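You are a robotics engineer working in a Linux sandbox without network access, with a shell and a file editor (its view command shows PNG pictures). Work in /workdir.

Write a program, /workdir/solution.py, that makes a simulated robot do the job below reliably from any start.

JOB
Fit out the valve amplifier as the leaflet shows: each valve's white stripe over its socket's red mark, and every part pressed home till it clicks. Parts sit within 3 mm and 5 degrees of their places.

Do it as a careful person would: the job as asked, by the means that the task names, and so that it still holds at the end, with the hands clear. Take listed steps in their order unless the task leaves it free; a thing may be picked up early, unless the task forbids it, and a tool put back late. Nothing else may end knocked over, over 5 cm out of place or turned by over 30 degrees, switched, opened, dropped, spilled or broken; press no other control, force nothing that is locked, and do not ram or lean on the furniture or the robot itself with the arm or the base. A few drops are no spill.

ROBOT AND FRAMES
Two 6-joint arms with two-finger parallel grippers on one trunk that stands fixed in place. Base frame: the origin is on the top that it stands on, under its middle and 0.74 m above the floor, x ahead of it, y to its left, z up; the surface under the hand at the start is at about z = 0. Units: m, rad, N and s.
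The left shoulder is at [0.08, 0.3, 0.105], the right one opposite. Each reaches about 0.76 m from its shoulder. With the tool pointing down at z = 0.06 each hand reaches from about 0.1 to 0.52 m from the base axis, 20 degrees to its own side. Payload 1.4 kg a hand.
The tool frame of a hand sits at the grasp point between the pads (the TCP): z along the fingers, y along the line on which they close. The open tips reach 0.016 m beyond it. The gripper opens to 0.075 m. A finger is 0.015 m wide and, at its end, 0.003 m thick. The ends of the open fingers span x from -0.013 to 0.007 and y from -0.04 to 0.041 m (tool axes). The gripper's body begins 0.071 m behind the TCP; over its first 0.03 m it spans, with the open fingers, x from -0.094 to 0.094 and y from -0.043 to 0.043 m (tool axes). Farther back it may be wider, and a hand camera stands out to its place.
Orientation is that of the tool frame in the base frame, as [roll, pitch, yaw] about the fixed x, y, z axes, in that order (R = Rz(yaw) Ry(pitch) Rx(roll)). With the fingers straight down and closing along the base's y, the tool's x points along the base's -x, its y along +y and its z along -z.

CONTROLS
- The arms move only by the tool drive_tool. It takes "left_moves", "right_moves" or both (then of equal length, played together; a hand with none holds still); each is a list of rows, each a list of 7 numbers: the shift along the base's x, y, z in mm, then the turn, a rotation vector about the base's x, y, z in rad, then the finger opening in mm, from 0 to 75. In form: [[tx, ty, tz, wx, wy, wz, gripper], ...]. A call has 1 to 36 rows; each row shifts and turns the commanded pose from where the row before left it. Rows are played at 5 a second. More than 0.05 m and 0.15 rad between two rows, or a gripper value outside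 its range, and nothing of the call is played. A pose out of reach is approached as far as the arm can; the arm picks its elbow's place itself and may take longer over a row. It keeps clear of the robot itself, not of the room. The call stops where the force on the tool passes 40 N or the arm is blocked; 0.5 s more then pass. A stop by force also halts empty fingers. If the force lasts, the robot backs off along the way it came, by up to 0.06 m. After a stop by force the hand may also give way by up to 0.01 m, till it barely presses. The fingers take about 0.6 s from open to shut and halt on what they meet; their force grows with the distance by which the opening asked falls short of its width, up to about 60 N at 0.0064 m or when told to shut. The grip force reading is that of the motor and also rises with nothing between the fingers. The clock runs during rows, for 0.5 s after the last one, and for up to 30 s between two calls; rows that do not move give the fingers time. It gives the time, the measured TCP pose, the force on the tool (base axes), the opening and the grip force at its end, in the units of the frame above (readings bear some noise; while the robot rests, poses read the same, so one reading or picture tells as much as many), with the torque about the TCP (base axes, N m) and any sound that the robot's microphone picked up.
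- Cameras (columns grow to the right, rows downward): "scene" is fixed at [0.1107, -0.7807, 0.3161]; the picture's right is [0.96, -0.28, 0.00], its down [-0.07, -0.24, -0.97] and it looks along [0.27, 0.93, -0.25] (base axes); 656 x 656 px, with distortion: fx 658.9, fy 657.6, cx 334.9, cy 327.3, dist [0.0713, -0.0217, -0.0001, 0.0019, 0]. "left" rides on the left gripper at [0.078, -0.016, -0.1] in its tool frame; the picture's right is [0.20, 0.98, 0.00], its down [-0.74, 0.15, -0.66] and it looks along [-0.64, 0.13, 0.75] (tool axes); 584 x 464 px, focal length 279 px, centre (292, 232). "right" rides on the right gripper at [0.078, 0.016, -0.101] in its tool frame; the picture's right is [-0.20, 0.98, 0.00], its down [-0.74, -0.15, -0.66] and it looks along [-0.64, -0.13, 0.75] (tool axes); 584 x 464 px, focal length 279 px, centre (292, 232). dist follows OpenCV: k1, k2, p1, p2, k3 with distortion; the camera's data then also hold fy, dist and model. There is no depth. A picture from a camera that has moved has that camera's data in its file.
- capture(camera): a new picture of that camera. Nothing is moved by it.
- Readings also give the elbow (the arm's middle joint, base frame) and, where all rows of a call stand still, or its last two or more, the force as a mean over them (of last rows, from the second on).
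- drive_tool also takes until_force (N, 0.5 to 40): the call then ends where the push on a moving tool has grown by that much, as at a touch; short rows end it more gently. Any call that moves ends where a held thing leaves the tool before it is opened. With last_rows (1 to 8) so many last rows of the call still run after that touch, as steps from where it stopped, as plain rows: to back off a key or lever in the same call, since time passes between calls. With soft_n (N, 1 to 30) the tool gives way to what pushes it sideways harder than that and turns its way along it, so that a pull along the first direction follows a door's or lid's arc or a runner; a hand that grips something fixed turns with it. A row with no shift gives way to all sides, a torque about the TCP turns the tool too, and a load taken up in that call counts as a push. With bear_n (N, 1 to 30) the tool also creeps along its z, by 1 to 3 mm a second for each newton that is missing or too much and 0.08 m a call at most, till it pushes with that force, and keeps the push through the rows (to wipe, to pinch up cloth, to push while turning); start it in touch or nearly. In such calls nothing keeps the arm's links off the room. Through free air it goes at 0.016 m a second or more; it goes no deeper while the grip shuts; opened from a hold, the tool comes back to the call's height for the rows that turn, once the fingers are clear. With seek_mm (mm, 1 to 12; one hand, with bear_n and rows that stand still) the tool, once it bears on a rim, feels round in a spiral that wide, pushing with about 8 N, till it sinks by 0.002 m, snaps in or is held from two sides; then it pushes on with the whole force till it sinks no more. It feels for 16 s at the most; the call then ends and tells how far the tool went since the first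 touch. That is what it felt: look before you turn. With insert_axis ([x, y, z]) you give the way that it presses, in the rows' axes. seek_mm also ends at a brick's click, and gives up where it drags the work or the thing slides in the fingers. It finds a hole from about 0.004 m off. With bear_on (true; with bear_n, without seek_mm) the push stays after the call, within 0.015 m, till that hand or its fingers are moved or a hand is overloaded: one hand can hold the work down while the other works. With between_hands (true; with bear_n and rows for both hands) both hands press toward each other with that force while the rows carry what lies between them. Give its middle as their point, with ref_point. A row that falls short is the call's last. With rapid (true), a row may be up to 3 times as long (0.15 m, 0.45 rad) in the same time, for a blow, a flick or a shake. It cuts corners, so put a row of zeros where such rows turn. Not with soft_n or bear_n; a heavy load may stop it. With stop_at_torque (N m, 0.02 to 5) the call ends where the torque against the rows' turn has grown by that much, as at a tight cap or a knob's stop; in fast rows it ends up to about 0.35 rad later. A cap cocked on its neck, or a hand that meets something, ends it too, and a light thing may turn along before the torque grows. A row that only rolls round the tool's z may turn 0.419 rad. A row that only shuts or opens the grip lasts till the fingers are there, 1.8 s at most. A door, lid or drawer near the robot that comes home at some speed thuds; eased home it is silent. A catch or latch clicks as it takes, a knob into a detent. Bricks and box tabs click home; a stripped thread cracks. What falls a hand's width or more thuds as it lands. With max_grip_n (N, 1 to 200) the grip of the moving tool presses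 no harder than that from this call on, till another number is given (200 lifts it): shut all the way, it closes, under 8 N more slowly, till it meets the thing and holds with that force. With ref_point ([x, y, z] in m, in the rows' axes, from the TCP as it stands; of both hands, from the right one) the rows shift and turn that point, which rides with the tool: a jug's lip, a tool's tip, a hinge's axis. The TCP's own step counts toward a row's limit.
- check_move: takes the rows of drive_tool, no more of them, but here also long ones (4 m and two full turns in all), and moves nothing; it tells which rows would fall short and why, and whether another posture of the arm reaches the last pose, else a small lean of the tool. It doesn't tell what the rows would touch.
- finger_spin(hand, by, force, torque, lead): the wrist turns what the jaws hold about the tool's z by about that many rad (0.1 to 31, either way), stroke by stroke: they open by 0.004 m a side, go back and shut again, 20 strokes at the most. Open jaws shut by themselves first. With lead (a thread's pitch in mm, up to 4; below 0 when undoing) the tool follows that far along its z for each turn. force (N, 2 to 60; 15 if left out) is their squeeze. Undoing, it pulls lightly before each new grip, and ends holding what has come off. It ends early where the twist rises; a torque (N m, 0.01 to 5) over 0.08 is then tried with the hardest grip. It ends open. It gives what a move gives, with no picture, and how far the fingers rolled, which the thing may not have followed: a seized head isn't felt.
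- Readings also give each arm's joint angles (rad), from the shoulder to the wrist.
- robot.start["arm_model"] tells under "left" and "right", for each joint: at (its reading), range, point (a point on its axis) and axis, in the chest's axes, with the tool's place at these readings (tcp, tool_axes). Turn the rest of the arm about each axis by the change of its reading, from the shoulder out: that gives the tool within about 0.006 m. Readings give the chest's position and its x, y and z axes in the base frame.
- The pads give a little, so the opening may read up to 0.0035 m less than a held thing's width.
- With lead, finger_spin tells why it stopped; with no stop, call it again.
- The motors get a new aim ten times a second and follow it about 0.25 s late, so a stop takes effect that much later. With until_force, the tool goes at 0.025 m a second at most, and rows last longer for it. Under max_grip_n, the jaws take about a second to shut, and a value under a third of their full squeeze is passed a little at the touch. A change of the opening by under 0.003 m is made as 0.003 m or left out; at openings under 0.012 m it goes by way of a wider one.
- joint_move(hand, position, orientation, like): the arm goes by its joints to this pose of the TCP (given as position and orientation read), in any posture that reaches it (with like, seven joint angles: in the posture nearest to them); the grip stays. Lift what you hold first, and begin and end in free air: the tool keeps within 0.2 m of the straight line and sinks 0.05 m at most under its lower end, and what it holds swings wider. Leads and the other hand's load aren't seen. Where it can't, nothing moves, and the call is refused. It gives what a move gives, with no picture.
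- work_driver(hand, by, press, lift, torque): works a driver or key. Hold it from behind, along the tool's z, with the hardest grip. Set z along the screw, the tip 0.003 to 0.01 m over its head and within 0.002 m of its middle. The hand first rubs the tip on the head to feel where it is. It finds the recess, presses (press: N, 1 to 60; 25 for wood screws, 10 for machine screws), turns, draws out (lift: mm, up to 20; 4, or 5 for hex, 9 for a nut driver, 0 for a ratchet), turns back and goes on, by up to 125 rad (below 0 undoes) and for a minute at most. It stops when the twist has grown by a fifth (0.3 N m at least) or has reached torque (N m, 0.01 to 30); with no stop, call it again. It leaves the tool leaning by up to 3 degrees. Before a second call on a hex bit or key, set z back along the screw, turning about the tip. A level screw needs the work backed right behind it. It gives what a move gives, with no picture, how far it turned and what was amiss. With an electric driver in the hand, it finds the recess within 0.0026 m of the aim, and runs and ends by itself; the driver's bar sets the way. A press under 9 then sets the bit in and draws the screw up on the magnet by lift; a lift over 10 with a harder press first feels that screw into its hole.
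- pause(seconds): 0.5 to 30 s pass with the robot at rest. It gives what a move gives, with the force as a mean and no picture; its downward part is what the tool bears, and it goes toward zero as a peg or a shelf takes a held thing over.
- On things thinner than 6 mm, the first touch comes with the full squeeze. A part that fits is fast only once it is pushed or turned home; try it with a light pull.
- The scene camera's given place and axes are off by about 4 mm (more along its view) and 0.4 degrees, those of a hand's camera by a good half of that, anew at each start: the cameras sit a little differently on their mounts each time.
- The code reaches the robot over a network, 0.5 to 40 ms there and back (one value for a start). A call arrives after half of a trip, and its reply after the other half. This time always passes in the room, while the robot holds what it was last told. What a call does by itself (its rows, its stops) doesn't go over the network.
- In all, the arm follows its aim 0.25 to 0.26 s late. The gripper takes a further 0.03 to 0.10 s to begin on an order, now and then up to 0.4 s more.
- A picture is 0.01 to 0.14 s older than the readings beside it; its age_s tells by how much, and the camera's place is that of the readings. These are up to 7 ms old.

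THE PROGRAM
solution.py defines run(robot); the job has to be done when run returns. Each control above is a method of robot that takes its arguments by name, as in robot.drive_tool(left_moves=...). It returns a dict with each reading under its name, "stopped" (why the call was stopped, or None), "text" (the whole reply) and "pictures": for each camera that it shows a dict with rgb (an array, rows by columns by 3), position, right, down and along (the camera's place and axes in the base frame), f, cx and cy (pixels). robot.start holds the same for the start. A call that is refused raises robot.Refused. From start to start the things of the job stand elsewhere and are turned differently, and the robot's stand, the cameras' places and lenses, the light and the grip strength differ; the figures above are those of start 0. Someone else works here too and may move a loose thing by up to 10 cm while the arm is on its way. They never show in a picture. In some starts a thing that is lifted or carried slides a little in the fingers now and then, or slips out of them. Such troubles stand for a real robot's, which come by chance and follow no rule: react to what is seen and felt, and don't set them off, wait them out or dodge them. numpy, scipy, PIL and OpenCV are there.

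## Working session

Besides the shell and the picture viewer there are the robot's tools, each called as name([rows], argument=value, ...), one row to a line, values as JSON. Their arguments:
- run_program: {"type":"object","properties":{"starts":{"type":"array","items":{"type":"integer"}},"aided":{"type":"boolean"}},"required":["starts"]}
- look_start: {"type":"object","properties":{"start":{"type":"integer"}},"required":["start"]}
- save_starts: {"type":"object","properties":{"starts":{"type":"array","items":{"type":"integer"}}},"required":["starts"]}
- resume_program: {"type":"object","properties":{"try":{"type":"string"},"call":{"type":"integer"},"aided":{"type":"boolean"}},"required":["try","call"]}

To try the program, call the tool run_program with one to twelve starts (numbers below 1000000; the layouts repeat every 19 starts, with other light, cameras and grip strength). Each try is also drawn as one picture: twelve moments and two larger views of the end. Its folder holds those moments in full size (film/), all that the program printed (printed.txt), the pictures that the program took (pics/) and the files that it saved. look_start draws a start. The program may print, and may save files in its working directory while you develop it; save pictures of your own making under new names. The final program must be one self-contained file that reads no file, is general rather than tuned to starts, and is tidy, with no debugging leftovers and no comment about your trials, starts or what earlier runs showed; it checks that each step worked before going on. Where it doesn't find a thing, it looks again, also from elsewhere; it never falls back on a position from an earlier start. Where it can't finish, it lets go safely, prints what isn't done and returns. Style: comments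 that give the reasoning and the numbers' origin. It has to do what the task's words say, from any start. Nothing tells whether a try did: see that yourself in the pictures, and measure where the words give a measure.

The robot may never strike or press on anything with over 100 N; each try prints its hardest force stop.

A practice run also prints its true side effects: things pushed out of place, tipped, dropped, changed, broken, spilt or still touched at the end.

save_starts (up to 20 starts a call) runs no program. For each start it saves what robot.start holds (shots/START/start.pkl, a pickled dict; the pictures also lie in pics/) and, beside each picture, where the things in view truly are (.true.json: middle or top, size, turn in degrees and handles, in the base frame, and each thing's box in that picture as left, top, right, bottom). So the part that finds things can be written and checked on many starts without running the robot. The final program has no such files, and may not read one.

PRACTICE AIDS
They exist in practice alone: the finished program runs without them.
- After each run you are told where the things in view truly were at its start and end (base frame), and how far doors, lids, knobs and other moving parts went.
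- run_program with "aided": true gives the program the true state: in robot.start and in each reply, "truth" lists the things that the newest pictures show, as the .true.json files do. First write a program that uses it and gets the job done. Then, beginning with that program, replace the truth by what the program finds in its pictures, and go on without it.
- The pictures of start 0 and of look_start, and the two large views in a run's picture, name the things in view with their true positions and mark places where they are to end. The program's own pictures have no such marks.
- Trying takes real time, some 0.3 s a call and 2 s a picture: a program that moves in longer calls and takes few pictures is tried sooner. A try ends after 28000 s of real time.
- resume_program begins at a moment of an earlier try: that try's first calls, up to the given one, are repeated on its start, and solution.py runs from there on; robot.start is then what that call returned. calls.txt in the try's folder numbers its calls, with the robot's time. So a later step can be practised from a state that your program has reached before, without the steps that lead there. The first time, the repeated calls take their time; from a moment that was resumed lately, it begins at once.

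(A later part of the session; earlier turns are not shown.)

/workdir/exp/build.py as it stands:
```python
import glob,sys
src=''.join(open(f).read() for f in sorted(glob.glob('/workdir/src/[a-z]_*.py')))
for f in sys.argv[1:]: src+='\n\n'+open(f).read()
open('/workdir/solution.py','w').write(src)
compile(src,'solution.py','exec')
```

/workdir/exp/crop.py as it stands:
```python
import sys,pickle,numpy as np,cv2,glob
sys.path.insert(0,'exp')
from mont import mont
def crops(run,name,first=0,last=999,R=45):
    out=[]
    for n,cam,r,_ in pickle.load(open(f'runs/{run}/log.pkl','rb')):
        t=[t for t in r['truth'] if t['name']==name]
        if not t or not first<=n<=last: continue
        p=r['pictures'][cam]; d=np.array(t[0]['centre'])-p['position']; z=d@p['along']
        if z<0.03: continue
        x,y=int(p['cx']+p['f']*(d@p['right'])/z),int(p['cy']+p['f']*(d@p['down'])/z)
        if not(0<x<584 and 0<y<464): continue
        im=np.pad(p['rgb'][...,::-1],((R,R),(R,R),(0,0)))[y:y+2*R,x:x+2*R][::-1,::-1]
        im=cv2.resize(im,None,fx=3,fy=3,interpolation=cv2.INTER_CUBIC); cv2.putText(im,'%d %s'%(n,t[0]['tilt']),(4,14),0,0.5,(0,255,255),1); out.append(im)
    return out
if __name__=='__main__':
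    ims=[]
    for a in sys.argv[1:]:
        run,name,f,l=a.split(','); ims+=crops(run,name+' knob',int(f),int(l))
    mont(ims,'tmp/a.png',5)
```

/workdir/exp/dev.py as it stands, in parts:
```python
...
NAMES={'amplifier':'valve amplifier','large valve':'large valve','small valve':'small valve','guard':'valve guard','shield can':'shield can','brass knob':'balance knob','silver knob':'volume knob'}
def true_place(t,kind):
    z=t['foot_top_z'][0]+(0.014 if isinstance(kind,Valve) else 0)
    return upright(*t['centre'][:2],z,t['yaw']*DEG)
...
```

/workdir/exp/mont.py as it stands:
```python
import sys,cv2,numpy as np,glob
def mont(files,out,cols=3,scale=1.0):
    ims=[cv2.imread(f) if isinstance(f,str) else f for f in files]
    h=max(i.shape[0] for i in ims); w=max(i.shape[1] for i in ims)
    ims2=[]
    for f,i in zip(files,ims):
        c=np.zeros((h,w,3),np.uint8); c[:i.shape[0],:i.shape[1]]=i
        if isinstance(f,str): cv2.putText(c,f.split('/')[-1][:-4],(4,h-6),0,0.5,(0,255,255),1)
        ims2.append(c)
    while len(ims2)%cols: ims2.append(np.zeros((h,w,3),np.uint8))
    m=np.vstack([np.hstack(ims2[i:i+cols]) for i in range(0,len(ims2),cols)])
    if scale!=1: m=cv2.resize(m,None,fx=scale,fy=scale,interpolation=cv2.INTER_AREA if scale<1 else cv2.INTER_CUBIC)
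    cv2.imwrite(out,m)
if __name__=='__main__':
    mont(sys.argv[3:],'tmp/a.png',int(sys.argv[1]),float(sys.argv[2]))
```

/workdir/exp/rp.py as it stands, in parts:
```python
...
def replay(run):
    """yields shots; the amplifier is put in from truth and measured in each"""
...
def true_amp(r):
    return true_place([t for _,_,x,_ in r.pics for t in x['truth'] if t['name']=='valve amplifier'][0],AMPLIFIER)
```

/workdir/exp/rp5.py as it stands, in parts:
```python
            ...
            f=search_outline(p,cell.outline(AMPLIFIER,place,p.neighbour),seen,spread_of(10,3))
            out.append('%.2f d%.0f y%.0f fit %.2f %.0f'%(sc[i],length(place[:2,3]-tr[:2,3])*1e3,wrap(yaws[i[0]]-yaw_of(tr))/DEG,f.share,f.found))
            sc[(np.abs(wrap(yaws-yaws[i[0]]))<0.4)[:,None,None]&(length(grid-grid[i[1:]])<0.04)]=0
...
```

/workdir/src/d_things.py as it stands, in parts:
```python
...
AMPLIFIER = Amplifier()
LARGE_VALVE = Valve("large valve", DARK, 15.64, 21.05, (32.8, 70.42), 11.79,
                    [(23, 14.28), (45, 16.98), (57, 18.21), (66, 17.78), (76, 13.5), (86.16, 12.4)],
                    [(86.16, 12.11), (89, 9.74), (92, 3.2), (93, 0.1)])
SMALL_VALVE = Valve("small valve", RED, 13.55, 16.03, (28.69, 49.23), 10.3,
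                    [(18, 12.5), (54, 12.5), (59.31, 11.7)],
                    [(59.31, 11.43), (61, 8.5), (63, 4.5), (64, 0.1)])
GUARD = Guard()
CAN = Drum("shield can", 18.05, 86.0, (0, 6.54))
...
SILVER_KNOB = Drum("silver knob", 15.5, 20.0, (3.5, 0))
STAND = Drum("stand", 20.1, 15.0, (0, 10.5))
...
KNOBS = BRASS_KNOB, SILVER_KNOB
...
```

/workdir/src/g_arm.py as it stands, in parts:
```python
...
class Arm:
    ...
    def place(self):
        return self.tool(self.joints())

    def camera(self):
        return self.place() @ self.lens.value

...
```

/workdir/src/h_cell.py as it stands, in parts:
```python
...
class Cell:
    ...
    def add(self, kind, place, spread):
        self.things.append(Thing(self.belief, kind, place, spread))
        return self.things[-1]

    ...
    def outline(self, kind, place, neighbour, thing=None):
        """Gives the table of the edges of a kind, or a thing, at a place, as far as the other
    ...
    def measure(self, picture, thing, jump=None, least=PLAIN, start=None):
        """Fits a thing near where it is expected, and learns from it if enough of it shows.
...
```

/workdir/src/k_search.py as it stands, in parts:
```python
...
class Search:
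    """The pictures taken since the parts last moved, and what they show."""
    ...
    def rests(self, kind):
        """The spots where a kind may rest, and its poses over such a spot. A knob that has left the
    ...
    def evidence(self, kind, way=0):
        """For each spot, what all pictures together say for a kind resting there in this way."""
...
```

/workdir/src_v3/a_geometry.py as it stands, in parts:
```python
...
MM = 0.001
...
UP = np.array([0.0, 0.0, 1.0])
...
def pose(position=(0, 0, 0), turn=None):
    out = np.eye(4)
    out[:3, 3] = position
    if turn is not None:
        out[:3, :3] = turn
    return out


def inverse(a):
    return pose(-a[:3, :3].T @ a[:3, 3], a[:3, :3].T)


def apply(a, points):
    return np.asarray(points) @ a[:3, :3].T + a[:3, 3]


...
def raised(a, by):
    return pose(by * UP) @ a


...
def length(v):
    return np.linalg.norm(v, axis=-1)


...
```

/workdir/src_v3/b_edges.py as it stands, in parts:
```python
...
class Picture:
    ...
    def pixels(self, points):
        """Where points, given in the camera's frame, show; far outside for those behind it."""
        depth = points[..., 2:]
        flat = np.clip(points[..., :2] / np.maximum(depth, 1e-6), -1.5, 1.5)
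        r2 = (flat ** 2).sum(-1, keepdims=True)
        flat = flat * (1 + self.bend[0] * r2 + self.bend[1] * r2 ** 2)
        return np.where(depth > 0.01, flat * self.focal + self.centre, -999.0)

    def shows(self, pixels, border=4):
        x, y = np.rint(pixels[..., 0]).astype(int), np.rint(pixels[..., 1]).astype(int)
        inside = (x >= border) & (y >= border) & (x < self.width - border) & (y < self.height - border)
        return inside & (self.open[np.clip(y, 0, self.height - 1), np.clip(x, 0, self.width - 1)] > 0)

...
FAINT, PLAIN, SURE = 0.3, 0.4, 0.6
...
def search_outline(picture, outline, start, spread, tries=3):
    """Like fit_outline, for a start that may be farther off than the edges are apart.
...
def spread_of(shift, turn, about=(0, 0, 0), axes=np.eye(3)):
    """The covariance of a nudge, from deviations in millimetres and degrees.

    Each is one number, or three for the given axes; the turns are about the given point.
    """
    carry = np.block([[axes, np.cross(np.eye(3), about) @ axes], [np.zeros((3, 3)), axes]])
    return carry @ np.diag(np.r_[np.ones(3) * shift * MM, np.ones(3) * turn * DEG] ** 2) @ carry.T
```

```bash
cd /workdir && f(){ awk '/== DROP/{p=1} p' runs/$1/log.txt | grep -v "^  #\|amplifier\|guard\| val \|shield\|tray\|stripe\|evid large\|evid small\|washing" | grep -v "$2" | cut -c1-190; }; f 045_start230 brass | head -48; echo; f 045_start239 brass | tail -12
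```

```text
== DROP silver knob 45 [ 237.9 -319.6]
== TROUBLE ('it was dropped on purpose',) ['run', 'fit_part', 'fit_part', '_took']
  evid silver 10 0.11 [271.  13.  46.] way 0 rival 0.09
  evid silver 11 0.09 [ 217. -377.    2.] way 8 rival 0.07
  evid silver 12 0.09 [ 217. -377.    2.] way 8 rival 0.07
  evid silver 13 0.09 [ 217. -377.    2.] way 8 rival 0.07
  evid silver 14 0.09 [ 217. -377.    2.] way 8 rival 0.07
  evid silver 15 0.09 [ 217. -377.    2.] way 8 rival 0.06
  evid silver 16 0.18 [ 217. -377.    2.] way 8 rival 0.06
  see #128 r silver kn 0.75 58  sur [ 0.6  4.1 -1.1 -1.8  1.1  0. ] [ 223.  -386.5   17.3] y141.8 l91.2 | T [ 230. -376.   -2.] -128.0 90
  see #96 r silver kn 0.67 52  sur [ 0.7 -0.1 -0.7  0.5 -0.  -0. ] [ 223.1 -386.7   17. ] y141.5 l91.1 | T [ 230. -376.   -2.] -128.0 90
  see #108 r silver kn 0.59 46  sur [ 2.2  1.  -1.1 -0.5 -0.3 -0. ] [ 223.2 -387.    16.4] y141.8 l91.0 | T [ 230. -376.   -2.] -128.0 90
  see #130 r silver kn 0.78 60  sur [-0.2 -0.1  0.2  0.7  0.3 -0. ] [ 223.3 -386.8   16.4] y141.4 l91.1 | T [ 230. -376.   -2.] -128.0 90
  see #132 r silver kn 0.69 54  sur [-0.5 -0.9 -1.1  0.1 -0.  -0.1] [ 223.6 -386.8   16.7] y141.4 l91.1 | T [ 230. -376.   -2.] -128.0 90
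  hole #96 0.51 [ 0.8 -0.6  0. ]
  hole #108 0.39 [ 0.8 -0.6  0. ]
  hole #128 0.41 [ 0.8 -0.6  0. ]
  hole #130 0.51 [ 0.8 -0.6  0. ]
  hole #132 0.43 [ 0.8 -0.6  0. ]
== lie [ 207.9 -374.3   16.3] y141.4 l88.9 T 90
===== volume knob t=570
== relay spots 16 [ 110. -170.  110.  100.  350.  160.  140. -200.]
== take right cost 15.0 tilt 40 heading 170 put 10
  see #144 r silver kn 0.97 6 BAD sur [ 1.1  1.8  0.5 -0.5 -0.  -0. ] [ 207.9 -374.3   16.3] y141.4 l88.9 | T [ 230. -376.   -2.] -128.0 90
== TROUBLE ('the silver knob is not where it was',) ['run', 'fit_part', 'fit_part', 'stand_up', 'take', 'check']
  evid silver 9 0.13 [ 217. -377.    2.] way 8 rival 0.04
  evid silver 10 0.13 [ 217. -377.    2.] way 8 rival 0.04
  evid silver 11 0.23 [ 217. -377.    2.] way 8 rival 0.04
  evid silver 12 0.23 [ 217. -377.    2.] way 8 rival 0.04
  evid silver 13 0.23 [ 217. -377.    2.] way 8 rival 0.05
  see #153 r silver kn 0.73 56  sur [ 0.2  3.9 -1.4 -0.9  0.8  0.1] [ 223.5 -386.5   17.5] y141.0 l90.8 | T [ 230. -376.   -2.] -128.0 90
  see #171 r silver kn 0.70 54  sur [ 0.7  0.8  0.  -0.4  0.2  0. ] [ 223.2 -386.7   17.2] y141.3 l90.9 | T [ 230. -376.   -2.] -128.0 90
  see #157 r silver kn 0.76 34  sur [ 2.7  1.9 -1.3 -0.5 -0.1 -0. ] [ 223.3 -386.9   16.7] y141.5 l90.9 | T [ 230. -376.   -2.] -128.0 90
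  see #179 r silver kn 0.59 46  sur [ 1.8  1.3 -1.  -0.3  0.  -0. ] [ 223.3 -387.2   16.3] y141.6 l90.9 | T [ 230. -376.   -2.] -128.0 90
  see #181 r silver kn 0.81 41  sur [ 0.9 -1.3 -1.3 -0.1  0.2 -0. ] [ 223.7 -386.5   16.5] y141.7 l91.0 | T [ 230. -376.   -2.] -128.0 90
  hole #153 0.50 [ 0.8 -0.6  0. ]
  hole #171 0.43 [ 0.8 -0.6  0. ]
  hole #179 0.40 [ 0.8 -0.6  0. ]
== lie [ 208.  -374.1   16.2] y141.7 l89.0 T 90
===== volume knob t=812
== relay spots 16 [ 110.  100.  110. -170.  350.  160.  140.  130.]
== take right cost 20.5 tilt 40 heading 170 put 20
== TROUBLE ('the silver knob is not where it was',) ['run', 'fit_part', 'fit_part', 'stand_up', 'take', 'check']
  evid silver 9 0.14 [ 220. -377.    2.] way 8 rival 0.04
  evid silver 10 0.23 [ 217. -377.    2.] way 8 rival 0.04
  evid silver 11 0.23 [ 217. -377.    2.] way 8 rival 0.06
  evid silver 12 0.23 [ 217. -377.    2.] way 8 rival 0.06
  evid silver 13 0.23 [ 217. -377.    2.] way 8 rival 0.06

  evid silver 18 0.12 [ 85. 325.   2.] way 1 rival 0.11
  evid silver 19 0.15 [ 88. 322.   2.] way 1 rival 0.12
  evid silver 20 0.18 [ 25. 205.   2.] way 1 rival 0.11
  evid silver 21 0.18 [ 25. 205.   2.] way 1 rival 0.11
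  evid silver 22 0.14 [ 25. 205.   2.] way 1 rival 0.12
  evid silver 23 0.14 [ 25. 205.   2.] way 1 rival 0.12
  evid silver 24 0.14 [ 25. 205.   2.] way 1 rival 0.12
  evid silver 25 0.19 [ 25. 205.   2.] way 1 rival 0.11
  evid silver 26 0.19 [ 25. 205.   2.] way 1 rival 0.11
  evid silver 27 0.16 [388.  28.  46.] way 7 rival 0.14
== TROUBLE ('no silver knob is to be seen',) ['run', 'survey', 'part']
== cpu 398 641
```

```bash
cd /workdir && python3 - <<'EOF'
import sys; sys.path.insert(0,'exp')
from crop import *
def pick(l,n): return l[::max(1,len(l)//n)][:n]
ims=pick(crops('045_start230','volume knob',90,135,30),7)+pick(crops('045_start239','volume knob',48,135,30),7)+pick(crops('045_start237','balance knob',150,470,30),14)+pick(crops('045_start236','balance knob',170,590,30),14)
mont(ims,'tmp/a.png',7)
EOF
grep -h "^== \(DROP\|lie\|stood\|take\|TROU\)" runs/045_start23[67]/log.txt | cut -c1-90
```

```text
== take right cost 2.2 tilt 25 heading 280 put 160
== DROP silver knob 45 [ 243.4 -285.6]
== TROUBLE ('it was dropped on purpose',) ['run', 'fit_part', 'fit_part', '_took']
== lie [ 277.6 -298.1    2.5] y0.0 l0.6 T 0
== take right cost 2.9 tilt 40 heading 60 put 150
== take left cost 1.2 tilt 30 heading 20 put 190
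== DROP brass knob 45 [329.8 334.7]
== TROUBLE ('it was dropped on purpose',) ['run', 'fit_part', 'fit_part', '_took']
== lie [274.3 449.8  10.2] y70.0 l91.1 T 90
== take left cost 6.8 tilt 40 heading 0 put 70
== TROUBLE ('the brass knob is not where it was',) ['run', 'fit_part', 'fit_part', 'stand_
== lie [270.1 438.   -0.6] y-0.0 l8.3 T 90
== take left cost 0.6 tilt 5 heading 100 put 280
== stood up
== TROUBLE ('the balance knob had fallen over and has been turned back',) ['run', 'fit_par
== lie [142.1 -44.1   1.7] y0.1 l11.5 T 90
== take right cost 3.5 tilt 25 heading 140 put 130
== stood up
== TROUBLE ('the balance knob had fallen over and has been turned back',) ['run', 'fit_par
== lie [118.2  53.1  12.2] y123.0 l89.5 T 90
== take left cost 11.9 tilt 45 heading 180 put 60
== TROUBLE ('the brass knob is not where it was',) ['run', 'fit_part', 'fit_part', 'stand_
== lie [118.5  52.8  12.1] y122.6 l89.8 T 90
== take right cost 16.1 tilt 10 heading 0 put 60
== stood up
== TROUBLE ('the balance knob had fallen over and has been turned back',) ['run', 'fit_par
== lie [144.6 -45.2  11. ] y53.7 l90.6 T 90
== take left cost 16.9 tilt 25 heading 180 put 70
== stood up
== TROUBLE ('the balance knob had fallen over and has been turned back',) ['run', 'fit_par
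== lie [176.6 144.2   0.2] y0.0 l1.6 T 0
== take right cost 4.3 tilt 40 heading 70 put 90
== TROUBLE ('the brass knob is not where it was',) ['run', 'fit_part', 'fit_part', 'choose
== lie [176.8 144.2   0.2] y0.0 l1.6 T 0
== take left cost 9.0 tilt -15 heading 60 put 50
== take left cost 7.9 tilt -15 heading 60 put 70
== take left cost 5.7 tilt 15 heading 250 put 170
== take right cost 2.0 tilt 40 heading 340 put 340
== TROUBLE ('the silver knob has left the hand',) ['run', 'fit_part', 'fit_part', '_took',
== lie [ 281.6 -217.4    2.7] y0.0 l1.3 T 0
== take right cost 2.6 tilt 0 heading 100 put 270
== take left cost 1.2 tilt 30 heading 30 put 250
== DROP brass knob 30 [ 219.  -107.7]
== TROUBLE ('it was dropped on purpose',) ['run', 'fit_part', 'fit_part', '_took']
== lie [ 286. -119.   20.] y74.5 l178.7 T 180
== take right cost 17.4 tilt 40 heading 90 put 300
== TROUBLE ('the brass knob is not where it was',) ['run', 'fit_part', 'fit_part', 'stand_
== lie [ 286.3 -119.3   19.8] y67.7 l178.7 T 180
== take right cost 19.8 tilt -10 heading 310 put 150
== stood up
== TROUBLE ('the balance knob had fallen over and has been turned back',) ['run', 'fit_par
== lie [104.9 103.8  19.5] y-115.0 l179.3 T 180
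== take left cost 18.9 tilt -20 heading 0 put 350
== stood up
== TROUBLE ('the balance knob had fallen over and has been turned back',) ['run', 'fit_par
== lie [ 149.5 -107.    12.5] y-9.2 l92.1 T 90
== take right cost 14.3 tilt -5 heading 0 put 70
== stood up
== TROUBLE ('the balance knob had fallen over and has been turned back',) ['run', 'fit_par
== lie [195.6 143.3  -0.4] y0.0 l0.5 T 0
== take left cost 5.1 tilt 15 heading 250 put 250
== take right cost 4.9 tilt 20 heading 70 put 70
== take right cost 3.7 tilt 15 heading 70 put 340
```

View /workdir/tmp/a.png

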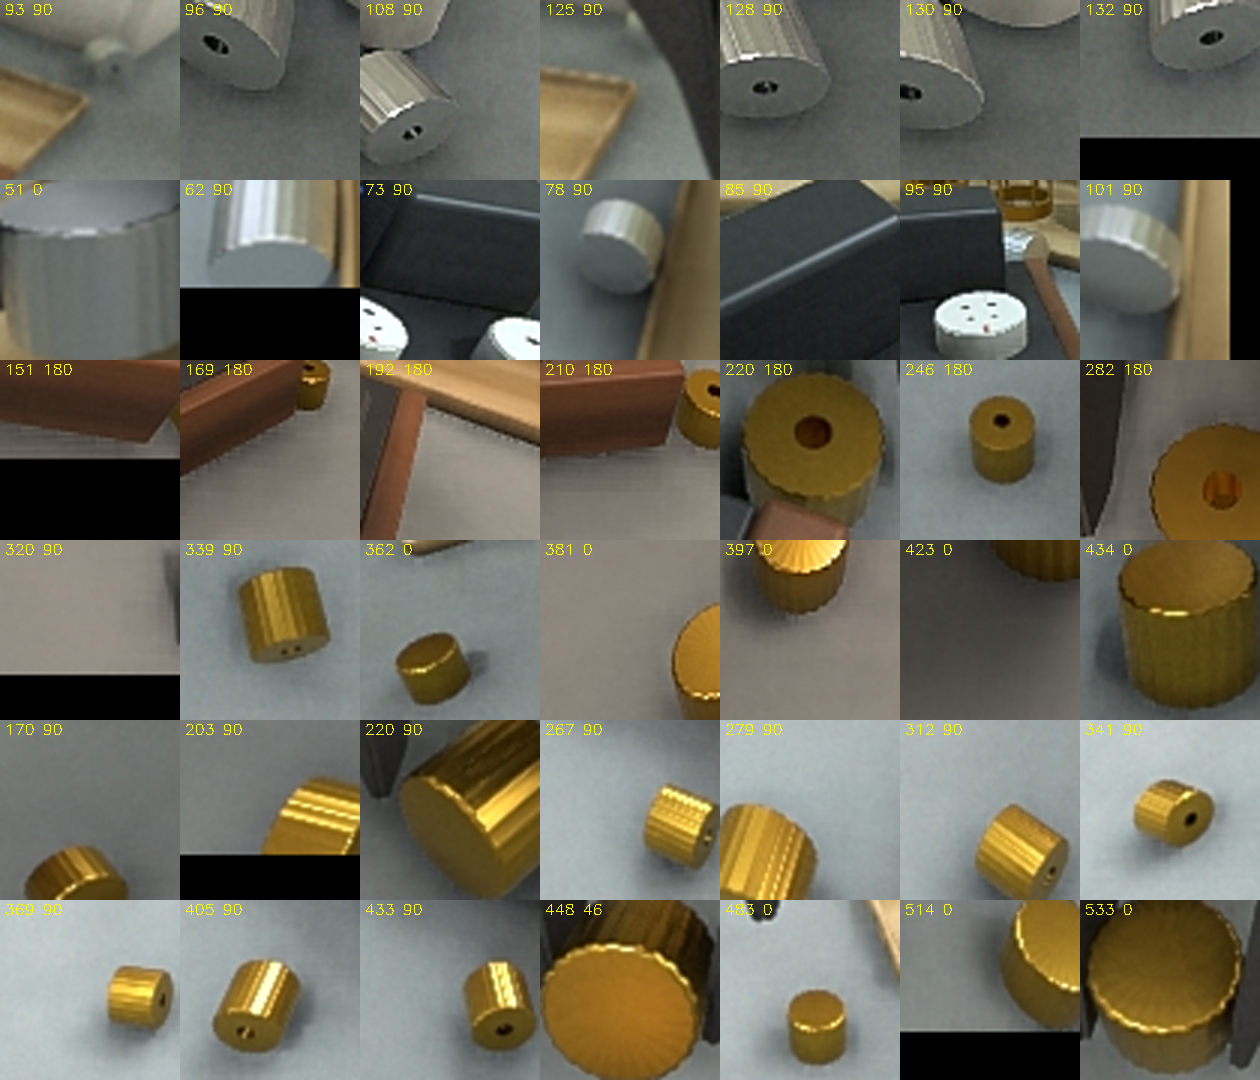

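```bash
cd /workdir && cat exp/lib.py | head -20; cat > exp/fk1.py <<'EOF'
from rp import *
import sys
def segments(run,name):
    """yields (cell, shots, truth) for each stretch in which the knob lay still, after the first"""
    r,cell,shots=replay(run); cell.amplifier=cell.add(AMPLIFIER,true_amp(r),spread_of(0.5,0.1))
    r.truth=list({(t['name'],round(t['centre'][0],2)):t for _,_,x,_ in r.pics[:12] for t in x['truth']}.values())
    for kind in (LARGE_VALVE,SMALL_VALVE,GUARD,CAN):
        for t in r.truth:
            if t['name']==NAMES[kind.name] and all(length(np.array(t['centre'][:2])-x.place()[:2,3])>0.02 for x in cell.things):
                th=cell.add(kind,true_place(t,kind),spread_of(0.5,0.2))
                if isinstance(kind,Valve): cell.add(STAND,raised(th.place(),-0.015),spread_of(.5,.2))
    cur=None; seg=[]
    for p in shots:
        cell.measure(p,cell.amplifier,least=SURE)
        t=[t for t in p.truth if t['name']==name]
        if t and (cur is None or length(np.array(t[0]['centre'])-cur['centre'])>0.003):
            if len(seg)>2: yield cell,seg,cur
            cur,seg=t[0],[]
        if p.arm.place()[2,3]>0.17: seg.append(p)
    if len(seg)>2: yield cell,seg,cur
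if __name__=='__main__':
  for run,kind in (('045_start239',SILVER_KNOB),):
    for cell,seg,t in segments(run,NAMES[kind.name]):
        if not t['tilt']: continue
        print(run,t,len(seg)); cell.fallen={kind}
        for p in seg:
            if not p.shows(p.pixels(apply(inverse(p.camera()),np.array(t['centre'])))): continue
            s=Search(cell); s.pictures=[p]; grid,att=s.rests(kind)
            near=length(grid[...,:2]-t['centre'][:2])<0.008
            ev=np.array([s.evidence(kind,w) for w in range(len(att))])
            w=np.argmax(ev[:,near].max(1))
            pl=pose([*t['centre'][:2],0])@att[w]
            f=search_outline(p,cell.outline(kind,pl,p.neighbour),inverse(p.camera())@pl,spread_of(4,np.array([8,8,.2]),.01*UP))
            print(p.n,'d %.2f'%length(p.camera()[:3,3]-t['centre']),np.array2string(ev[:,near].max(1),precision=2),'max %.2f'%ev.max(),'fit %.2f %.0f'%(f.share,f.found))
EOF
python3 exp/build.py && cd exp && python3 fk1.py
```

```text
import glob,sys,pickle
sys.path.insert(0,'/workdir/exp')
from mont import mont
for _f in sorted(glob.glob('/workdir/src/[a-z]_*.py')):
    exec(compile(open(_f).read(),_f,'exec'))
np.set_printoptions(precision=3,suppress=True,linewidth=200)
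def overlay(picture,items,S=2,crop=None,flip=False,gamma=0.7):
    im=cv2.resize(((picture.rgb[...,::-1]/255)**gamma*255).astype(np.uint8),None,fx=S,fy=S,interpolation=cv2.INTER_CUBIC)
    allp=[]
    for table,place in items:
        s=EdgeSearch(picture,table,place,3)
        if not len(s.points): continue
        gap,tr=s.pull(s.shift(place),0.8)
        for p,t in zip(s.pixels,tr):
            cv2.circle(im,tuple(np.rint(((p+0.5)*S-0.5)*8).astype(int)),8,(0,255,0) if t>0.6 else (0,0,255),-1,cv2.LINE_AA,3)
        allp.append(s.pixels)
    if crop is True and allp:
        p=np.vstack(allp); lo=np.maximum(p.min(0)-12,0); hi=p.max(0)+12; crop=(*lo,*hi)
    if crop not in (None,True):
        x0,y0,x1,y1=[int(c*S) for c in crop]; im=im[y0:y1,x0:x1]
045_start239 {'name': 'volume knob', 'centre': [0.33, -0.2, 0.016], 'size': [0.032, 0.032, 0.02], 'yaw': -87.0, 'tilt': 90, 'foot_top_z': [-0.002, 0.034]} 28
59 d 0.43 [ 0.    0.01  0.    0.    0.    0.   -0.02  0.03  0.    0.  ] max 0.08 fit 0.61 47
62 d 0.28 [0.   0.04 0.   0.   0.   0.   0.   0.   0.   0.  ] max 0.09 fit 0.66 39
66 d 0.33 [-0.14  0.01 -0.09 -0.14 -0.15 -0.11 -0.14 -0.11  0.   -0.1 ] max 0.07 fit 0.39 34
73 d 0.60 [0.   0.   0.02 0.   0.   0.   0.   0.   0.   0.  ] max 0.08 fit 0.00 0
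75 d 0.58 [0.   0.   0.01 0.   0.   0.   0.   0.02 0.   0.  ] max 0.06 fit 0.00 0
78 d 0.35 [ 0.11  0.03 -0.04 -0.12 -0.11 -0.09 -0.04 -0.07 -0.1  -0.1 ] max 0.11 fit 0.64 50
80 d 0.30 [-0.09  0.04  0.    0.    0.   -0.07 -0.08  0.    0.   -0.08] max 0.10 fit 0.56 49
85 d 0.42 [0. 0. 0. 0. 0. 0. 0. 0. 0. 0.] max 0.08 fit 0.00 0
90 d 0.41 [0.   0.01 0.   0.   0.   0.   0.   0.   0.   0.  ] max 0.06 fit 0.48 42
95 d 0.59 [0.   0.   0.   0.01 0.01 0.   0.   0.01 0.   0.  ] max 0.05 fit 0.47 38
98 d 0.51 [-0.03 -0.02 -0.04  0.   -0.02 -0.04 -0.03  0.01 -0.02 -0.01] max 0.09 fit 0.63 26
101 d 0.41 [ 0.04 -0.01  0.    0.   -0.09  0.    0.    0.    0.    0.  ] max 0.09 fit 0.41 32
126 d 0.51 [0.   0.   0.01 0.01 0.01 0.01 0.   0.   0.   0.  ] max 0.09 fit 0.00 0
```

```bash
cd /workdir/exp && cat > fk2.py <<'EOF'
from fk1 import *
def proof(cell,pics,kind,place,n=4,base=0.45):
    mid=apply(place,kind.height/2*MM*UP); tot=[]
    views=[p for p in pics if p.shows(p.pixels(apply(inverse(p.camera()),mid)))]
    for p in sorted(views,key=lambda p:length(p.camera()[:3,3]-mid))[:n]:
        f=search_outline(p,cell.outline(kind,place,p.neighbour),inverse(p.camera())@place,spread_of(3,np.array([6,6,.2]),.01*UP),1)
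        tot.append((f.found,f.expected))
    return np.reshape(tot,(-1,2))
for run,kind in [(a.split(',')[0],KNOBS[a.split(',')[1]=='s']) for a in sys.argv[1:]]:
    cnt=0
    for cell,seg,t in segments(run,NAMES[kind.name]):
        if not t['tilt']: continue
        cnt+=1
        if cnt>3: break
        cell.fallen={kind}; s=Search(cell); s.pictures=seg[:12]; grid,att=s.rests(kind)
        kind.chance=0.15; t0=time.time()
        ev=np.array([s.evidence(kind,w) for w in range(len(att))]); t1=time.time(); out=[]
        for r in range(24):
            w,i,k=np.unravel_index(np.argmax(ev),ev.shape); pl=pose(grid[i,k])@att[w]; P=proof(cell,s.pictures,kind,pl)
            out.append((P[:,0].sum()-0.45*P[:,1].sum(),r,ev[w,i,k],w,length(grid[i,k,:2]-t['centre'][:2])*1e3,P[:,0]/P[:,1]))
            ev[w,length(grid-grid[i,k])<0.02]=0
        print(run,t['centre'],t['tilt'],t['yaw'],len(s.pictures),'%.1f %.1f s'%(t1-t0,time.time()-t1))
        out.sort(key=lambda o:-o[0])
        for o in [o for o in out if o[4]<12][:3]+[o for o in out if o[4]>=12][:2]: print('   %.0f rank %d ev %.2f way %d d %.0f'%o[:5],np.array2string(o[5],precision=2))
EOF
python3 fk2.py 045_start239,s 045_start230,s 045_start236,b 045_start237,b
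```

```text
Still running in the background as job /tmp/bash_jobs.1000/2854e2c240e5 (pid 23950).
```

```bash
cat /tmp/bash_jobs.1000/2854e2c240e5/stdout; tail -3 /tmp/bash_jobs.1000/2854e2c240e5/stderr
```

```text
045_start239 [0.33, -0.2, 0.016] 90 -87.0 12 82.7 2.9 s
   31 rank 6 ev 0.29 way 9 d 3 [0.59 0.55 0.45 0.67]
   21 rank 0 ev 0.80 way 1 d 1 [0.66 0.45 0.39 0.61]
   18 rank 8 ev 0.28 way 2 d 5 [0.66 0.45 0.37 0.59]
   67 rank 2 ev 0.40 way 6 d 186 [0.39 0.66 0.76 0.75]
   54 rank 17 ev 0.23 way 6 d 246 [0.55 0.73 0.48 0.68]
045_start230 [0.23, -0.376, 0.016] 90 -128.0 12 85.5 2.6 s
   15 rank 2 ev 0.36 way 8 d 2 [0.67 0.59 0.28]
   64 rank 0 ev 0.43 way 6 d 680 [0.76 0.77 0.22 0.77]
   48 rank 18 ev 0.21 way 5 d 374 [0.58 0.81 0.45 0.51]
045_start236 [0.275, 0.435, 0.012] 90 158.0 12 79.3 2.1 s
   100 rank 0 ev 1.33 way 4 d 5 [0.78 0.8  0.8  0.79]
   99 rank 4 ev 0.46 way 3 d 5 [0.77 0.8  0.8  0.78]
   99 rank 2 ev 1.09 way 5 d 6 [0.77 0.81 0.79 0.78]
   35 rank 14 ev 0.26 way 6 d 660 [0.68 0.   0.7  0.45]
   26 rank 17 ev 0.25 way 5 d 661 [0.5  0.   0.7  0.53]
045_start236 [0.139, -0.043, 0.012] 90 15.0 12 86.7 2.5 s
   117 rank 0 ev 2.15 way 6 d 3 [0.91 0.79 0.91 0.92]
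   116 rank 2 ev 1.51 way 7 d 3 [0.91 0.8  0.9  0.92]
   116 rank 4 ev 0.98 way 5 d 1 [0.91 0.79 0.91 0.9 ]
   18 rank 18 ev 0.30 way 9 d 252 [0.59 0.64 0.38]
   13 rank 11 ev 0.38 way 7 d 319 [0.81 0.   0.52 0.96]
045_start236 [0.113, 0.063, 0.012] 90 32.0 12 95.5 2.8 s
   119 rank 0 ev 1.78 way 7 d 5 [0.9  0.93 0.82 0.9 ]
   118 rank 2 ev 1.09 way 8 d 3 [0.89 0.92 0.82 0.91]
   117 rank 4 ev 0.87 way 6 d 5 [0.9  0.93 0.82 0.9 ]
   19 rank 9 ev 0.31 way 2 d 238 [0.56 0.48 0.57]
   17 rank 11 ev 0.30 way 1 d 235 [0.57 0.46 0.56]
045_start237 [0.288, -0.117, 0.01] 180 -75.0 12 100.4 2.9 s
   84 rank 0 ev 1.70 way 0 d 3 [0.95 0.93 0.75 0.59]
   13 rank 4 ev 0.55 way 9 d 4 [0.53 0.53 0.45 0.56]
   13 rank 6 ev 0.47 way 7 d 2 [0.43 0.55 0.59 0.51]
   37 rank 10 ev 0.38 way 6 d 312 [0.27 0.72 0.71 0.72]
   18 rank 9 ev 0.41 way 6 d 175 [0.69 0.37 0.27 0.69]
045_start237 [0.108, 0.108, 0.01] 180 122.0 12 86.7 2.7 s
   119 rank 0 ev 1.81 way 0 d 3 [0.96 0.98 0.93 0.89]
   24 rank 2 ev 0.76 way 6 d 4 [0.5  0.45 0.6  0.63]
   22 rank 1 ev 0.81 way 5 d 1 [0.5  0.43 0.64 0.56]
   14 rank 21 ev 0.22 way 2 d 315 [0.32 0.63 0.62]
   4 rank 23 ev 0.21 way 9 d 100 [0.62 0.33]
045_start237 [0.162, -0.104, 0.012] 90 83.0 12 92.0 2.7 s
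   108 rank 0 ev 1.27 way 1 d 8 [0.8  0.88 0.89 0.83]
   97 rank 1 ev 1.11 way 9 d 6 [0.78 0.86 0.92 0.83]
   72 rank 9 ev 0.29 way 2 d 6 [0.8  0.39 0.88 0.83]
   17 rank 22 ev 0.24 way 2 d 331 [0.56 0.58]
   8 rank 21 ev 0.24 way 6 d 375 [0.   0.49 0.38 0.77]
```

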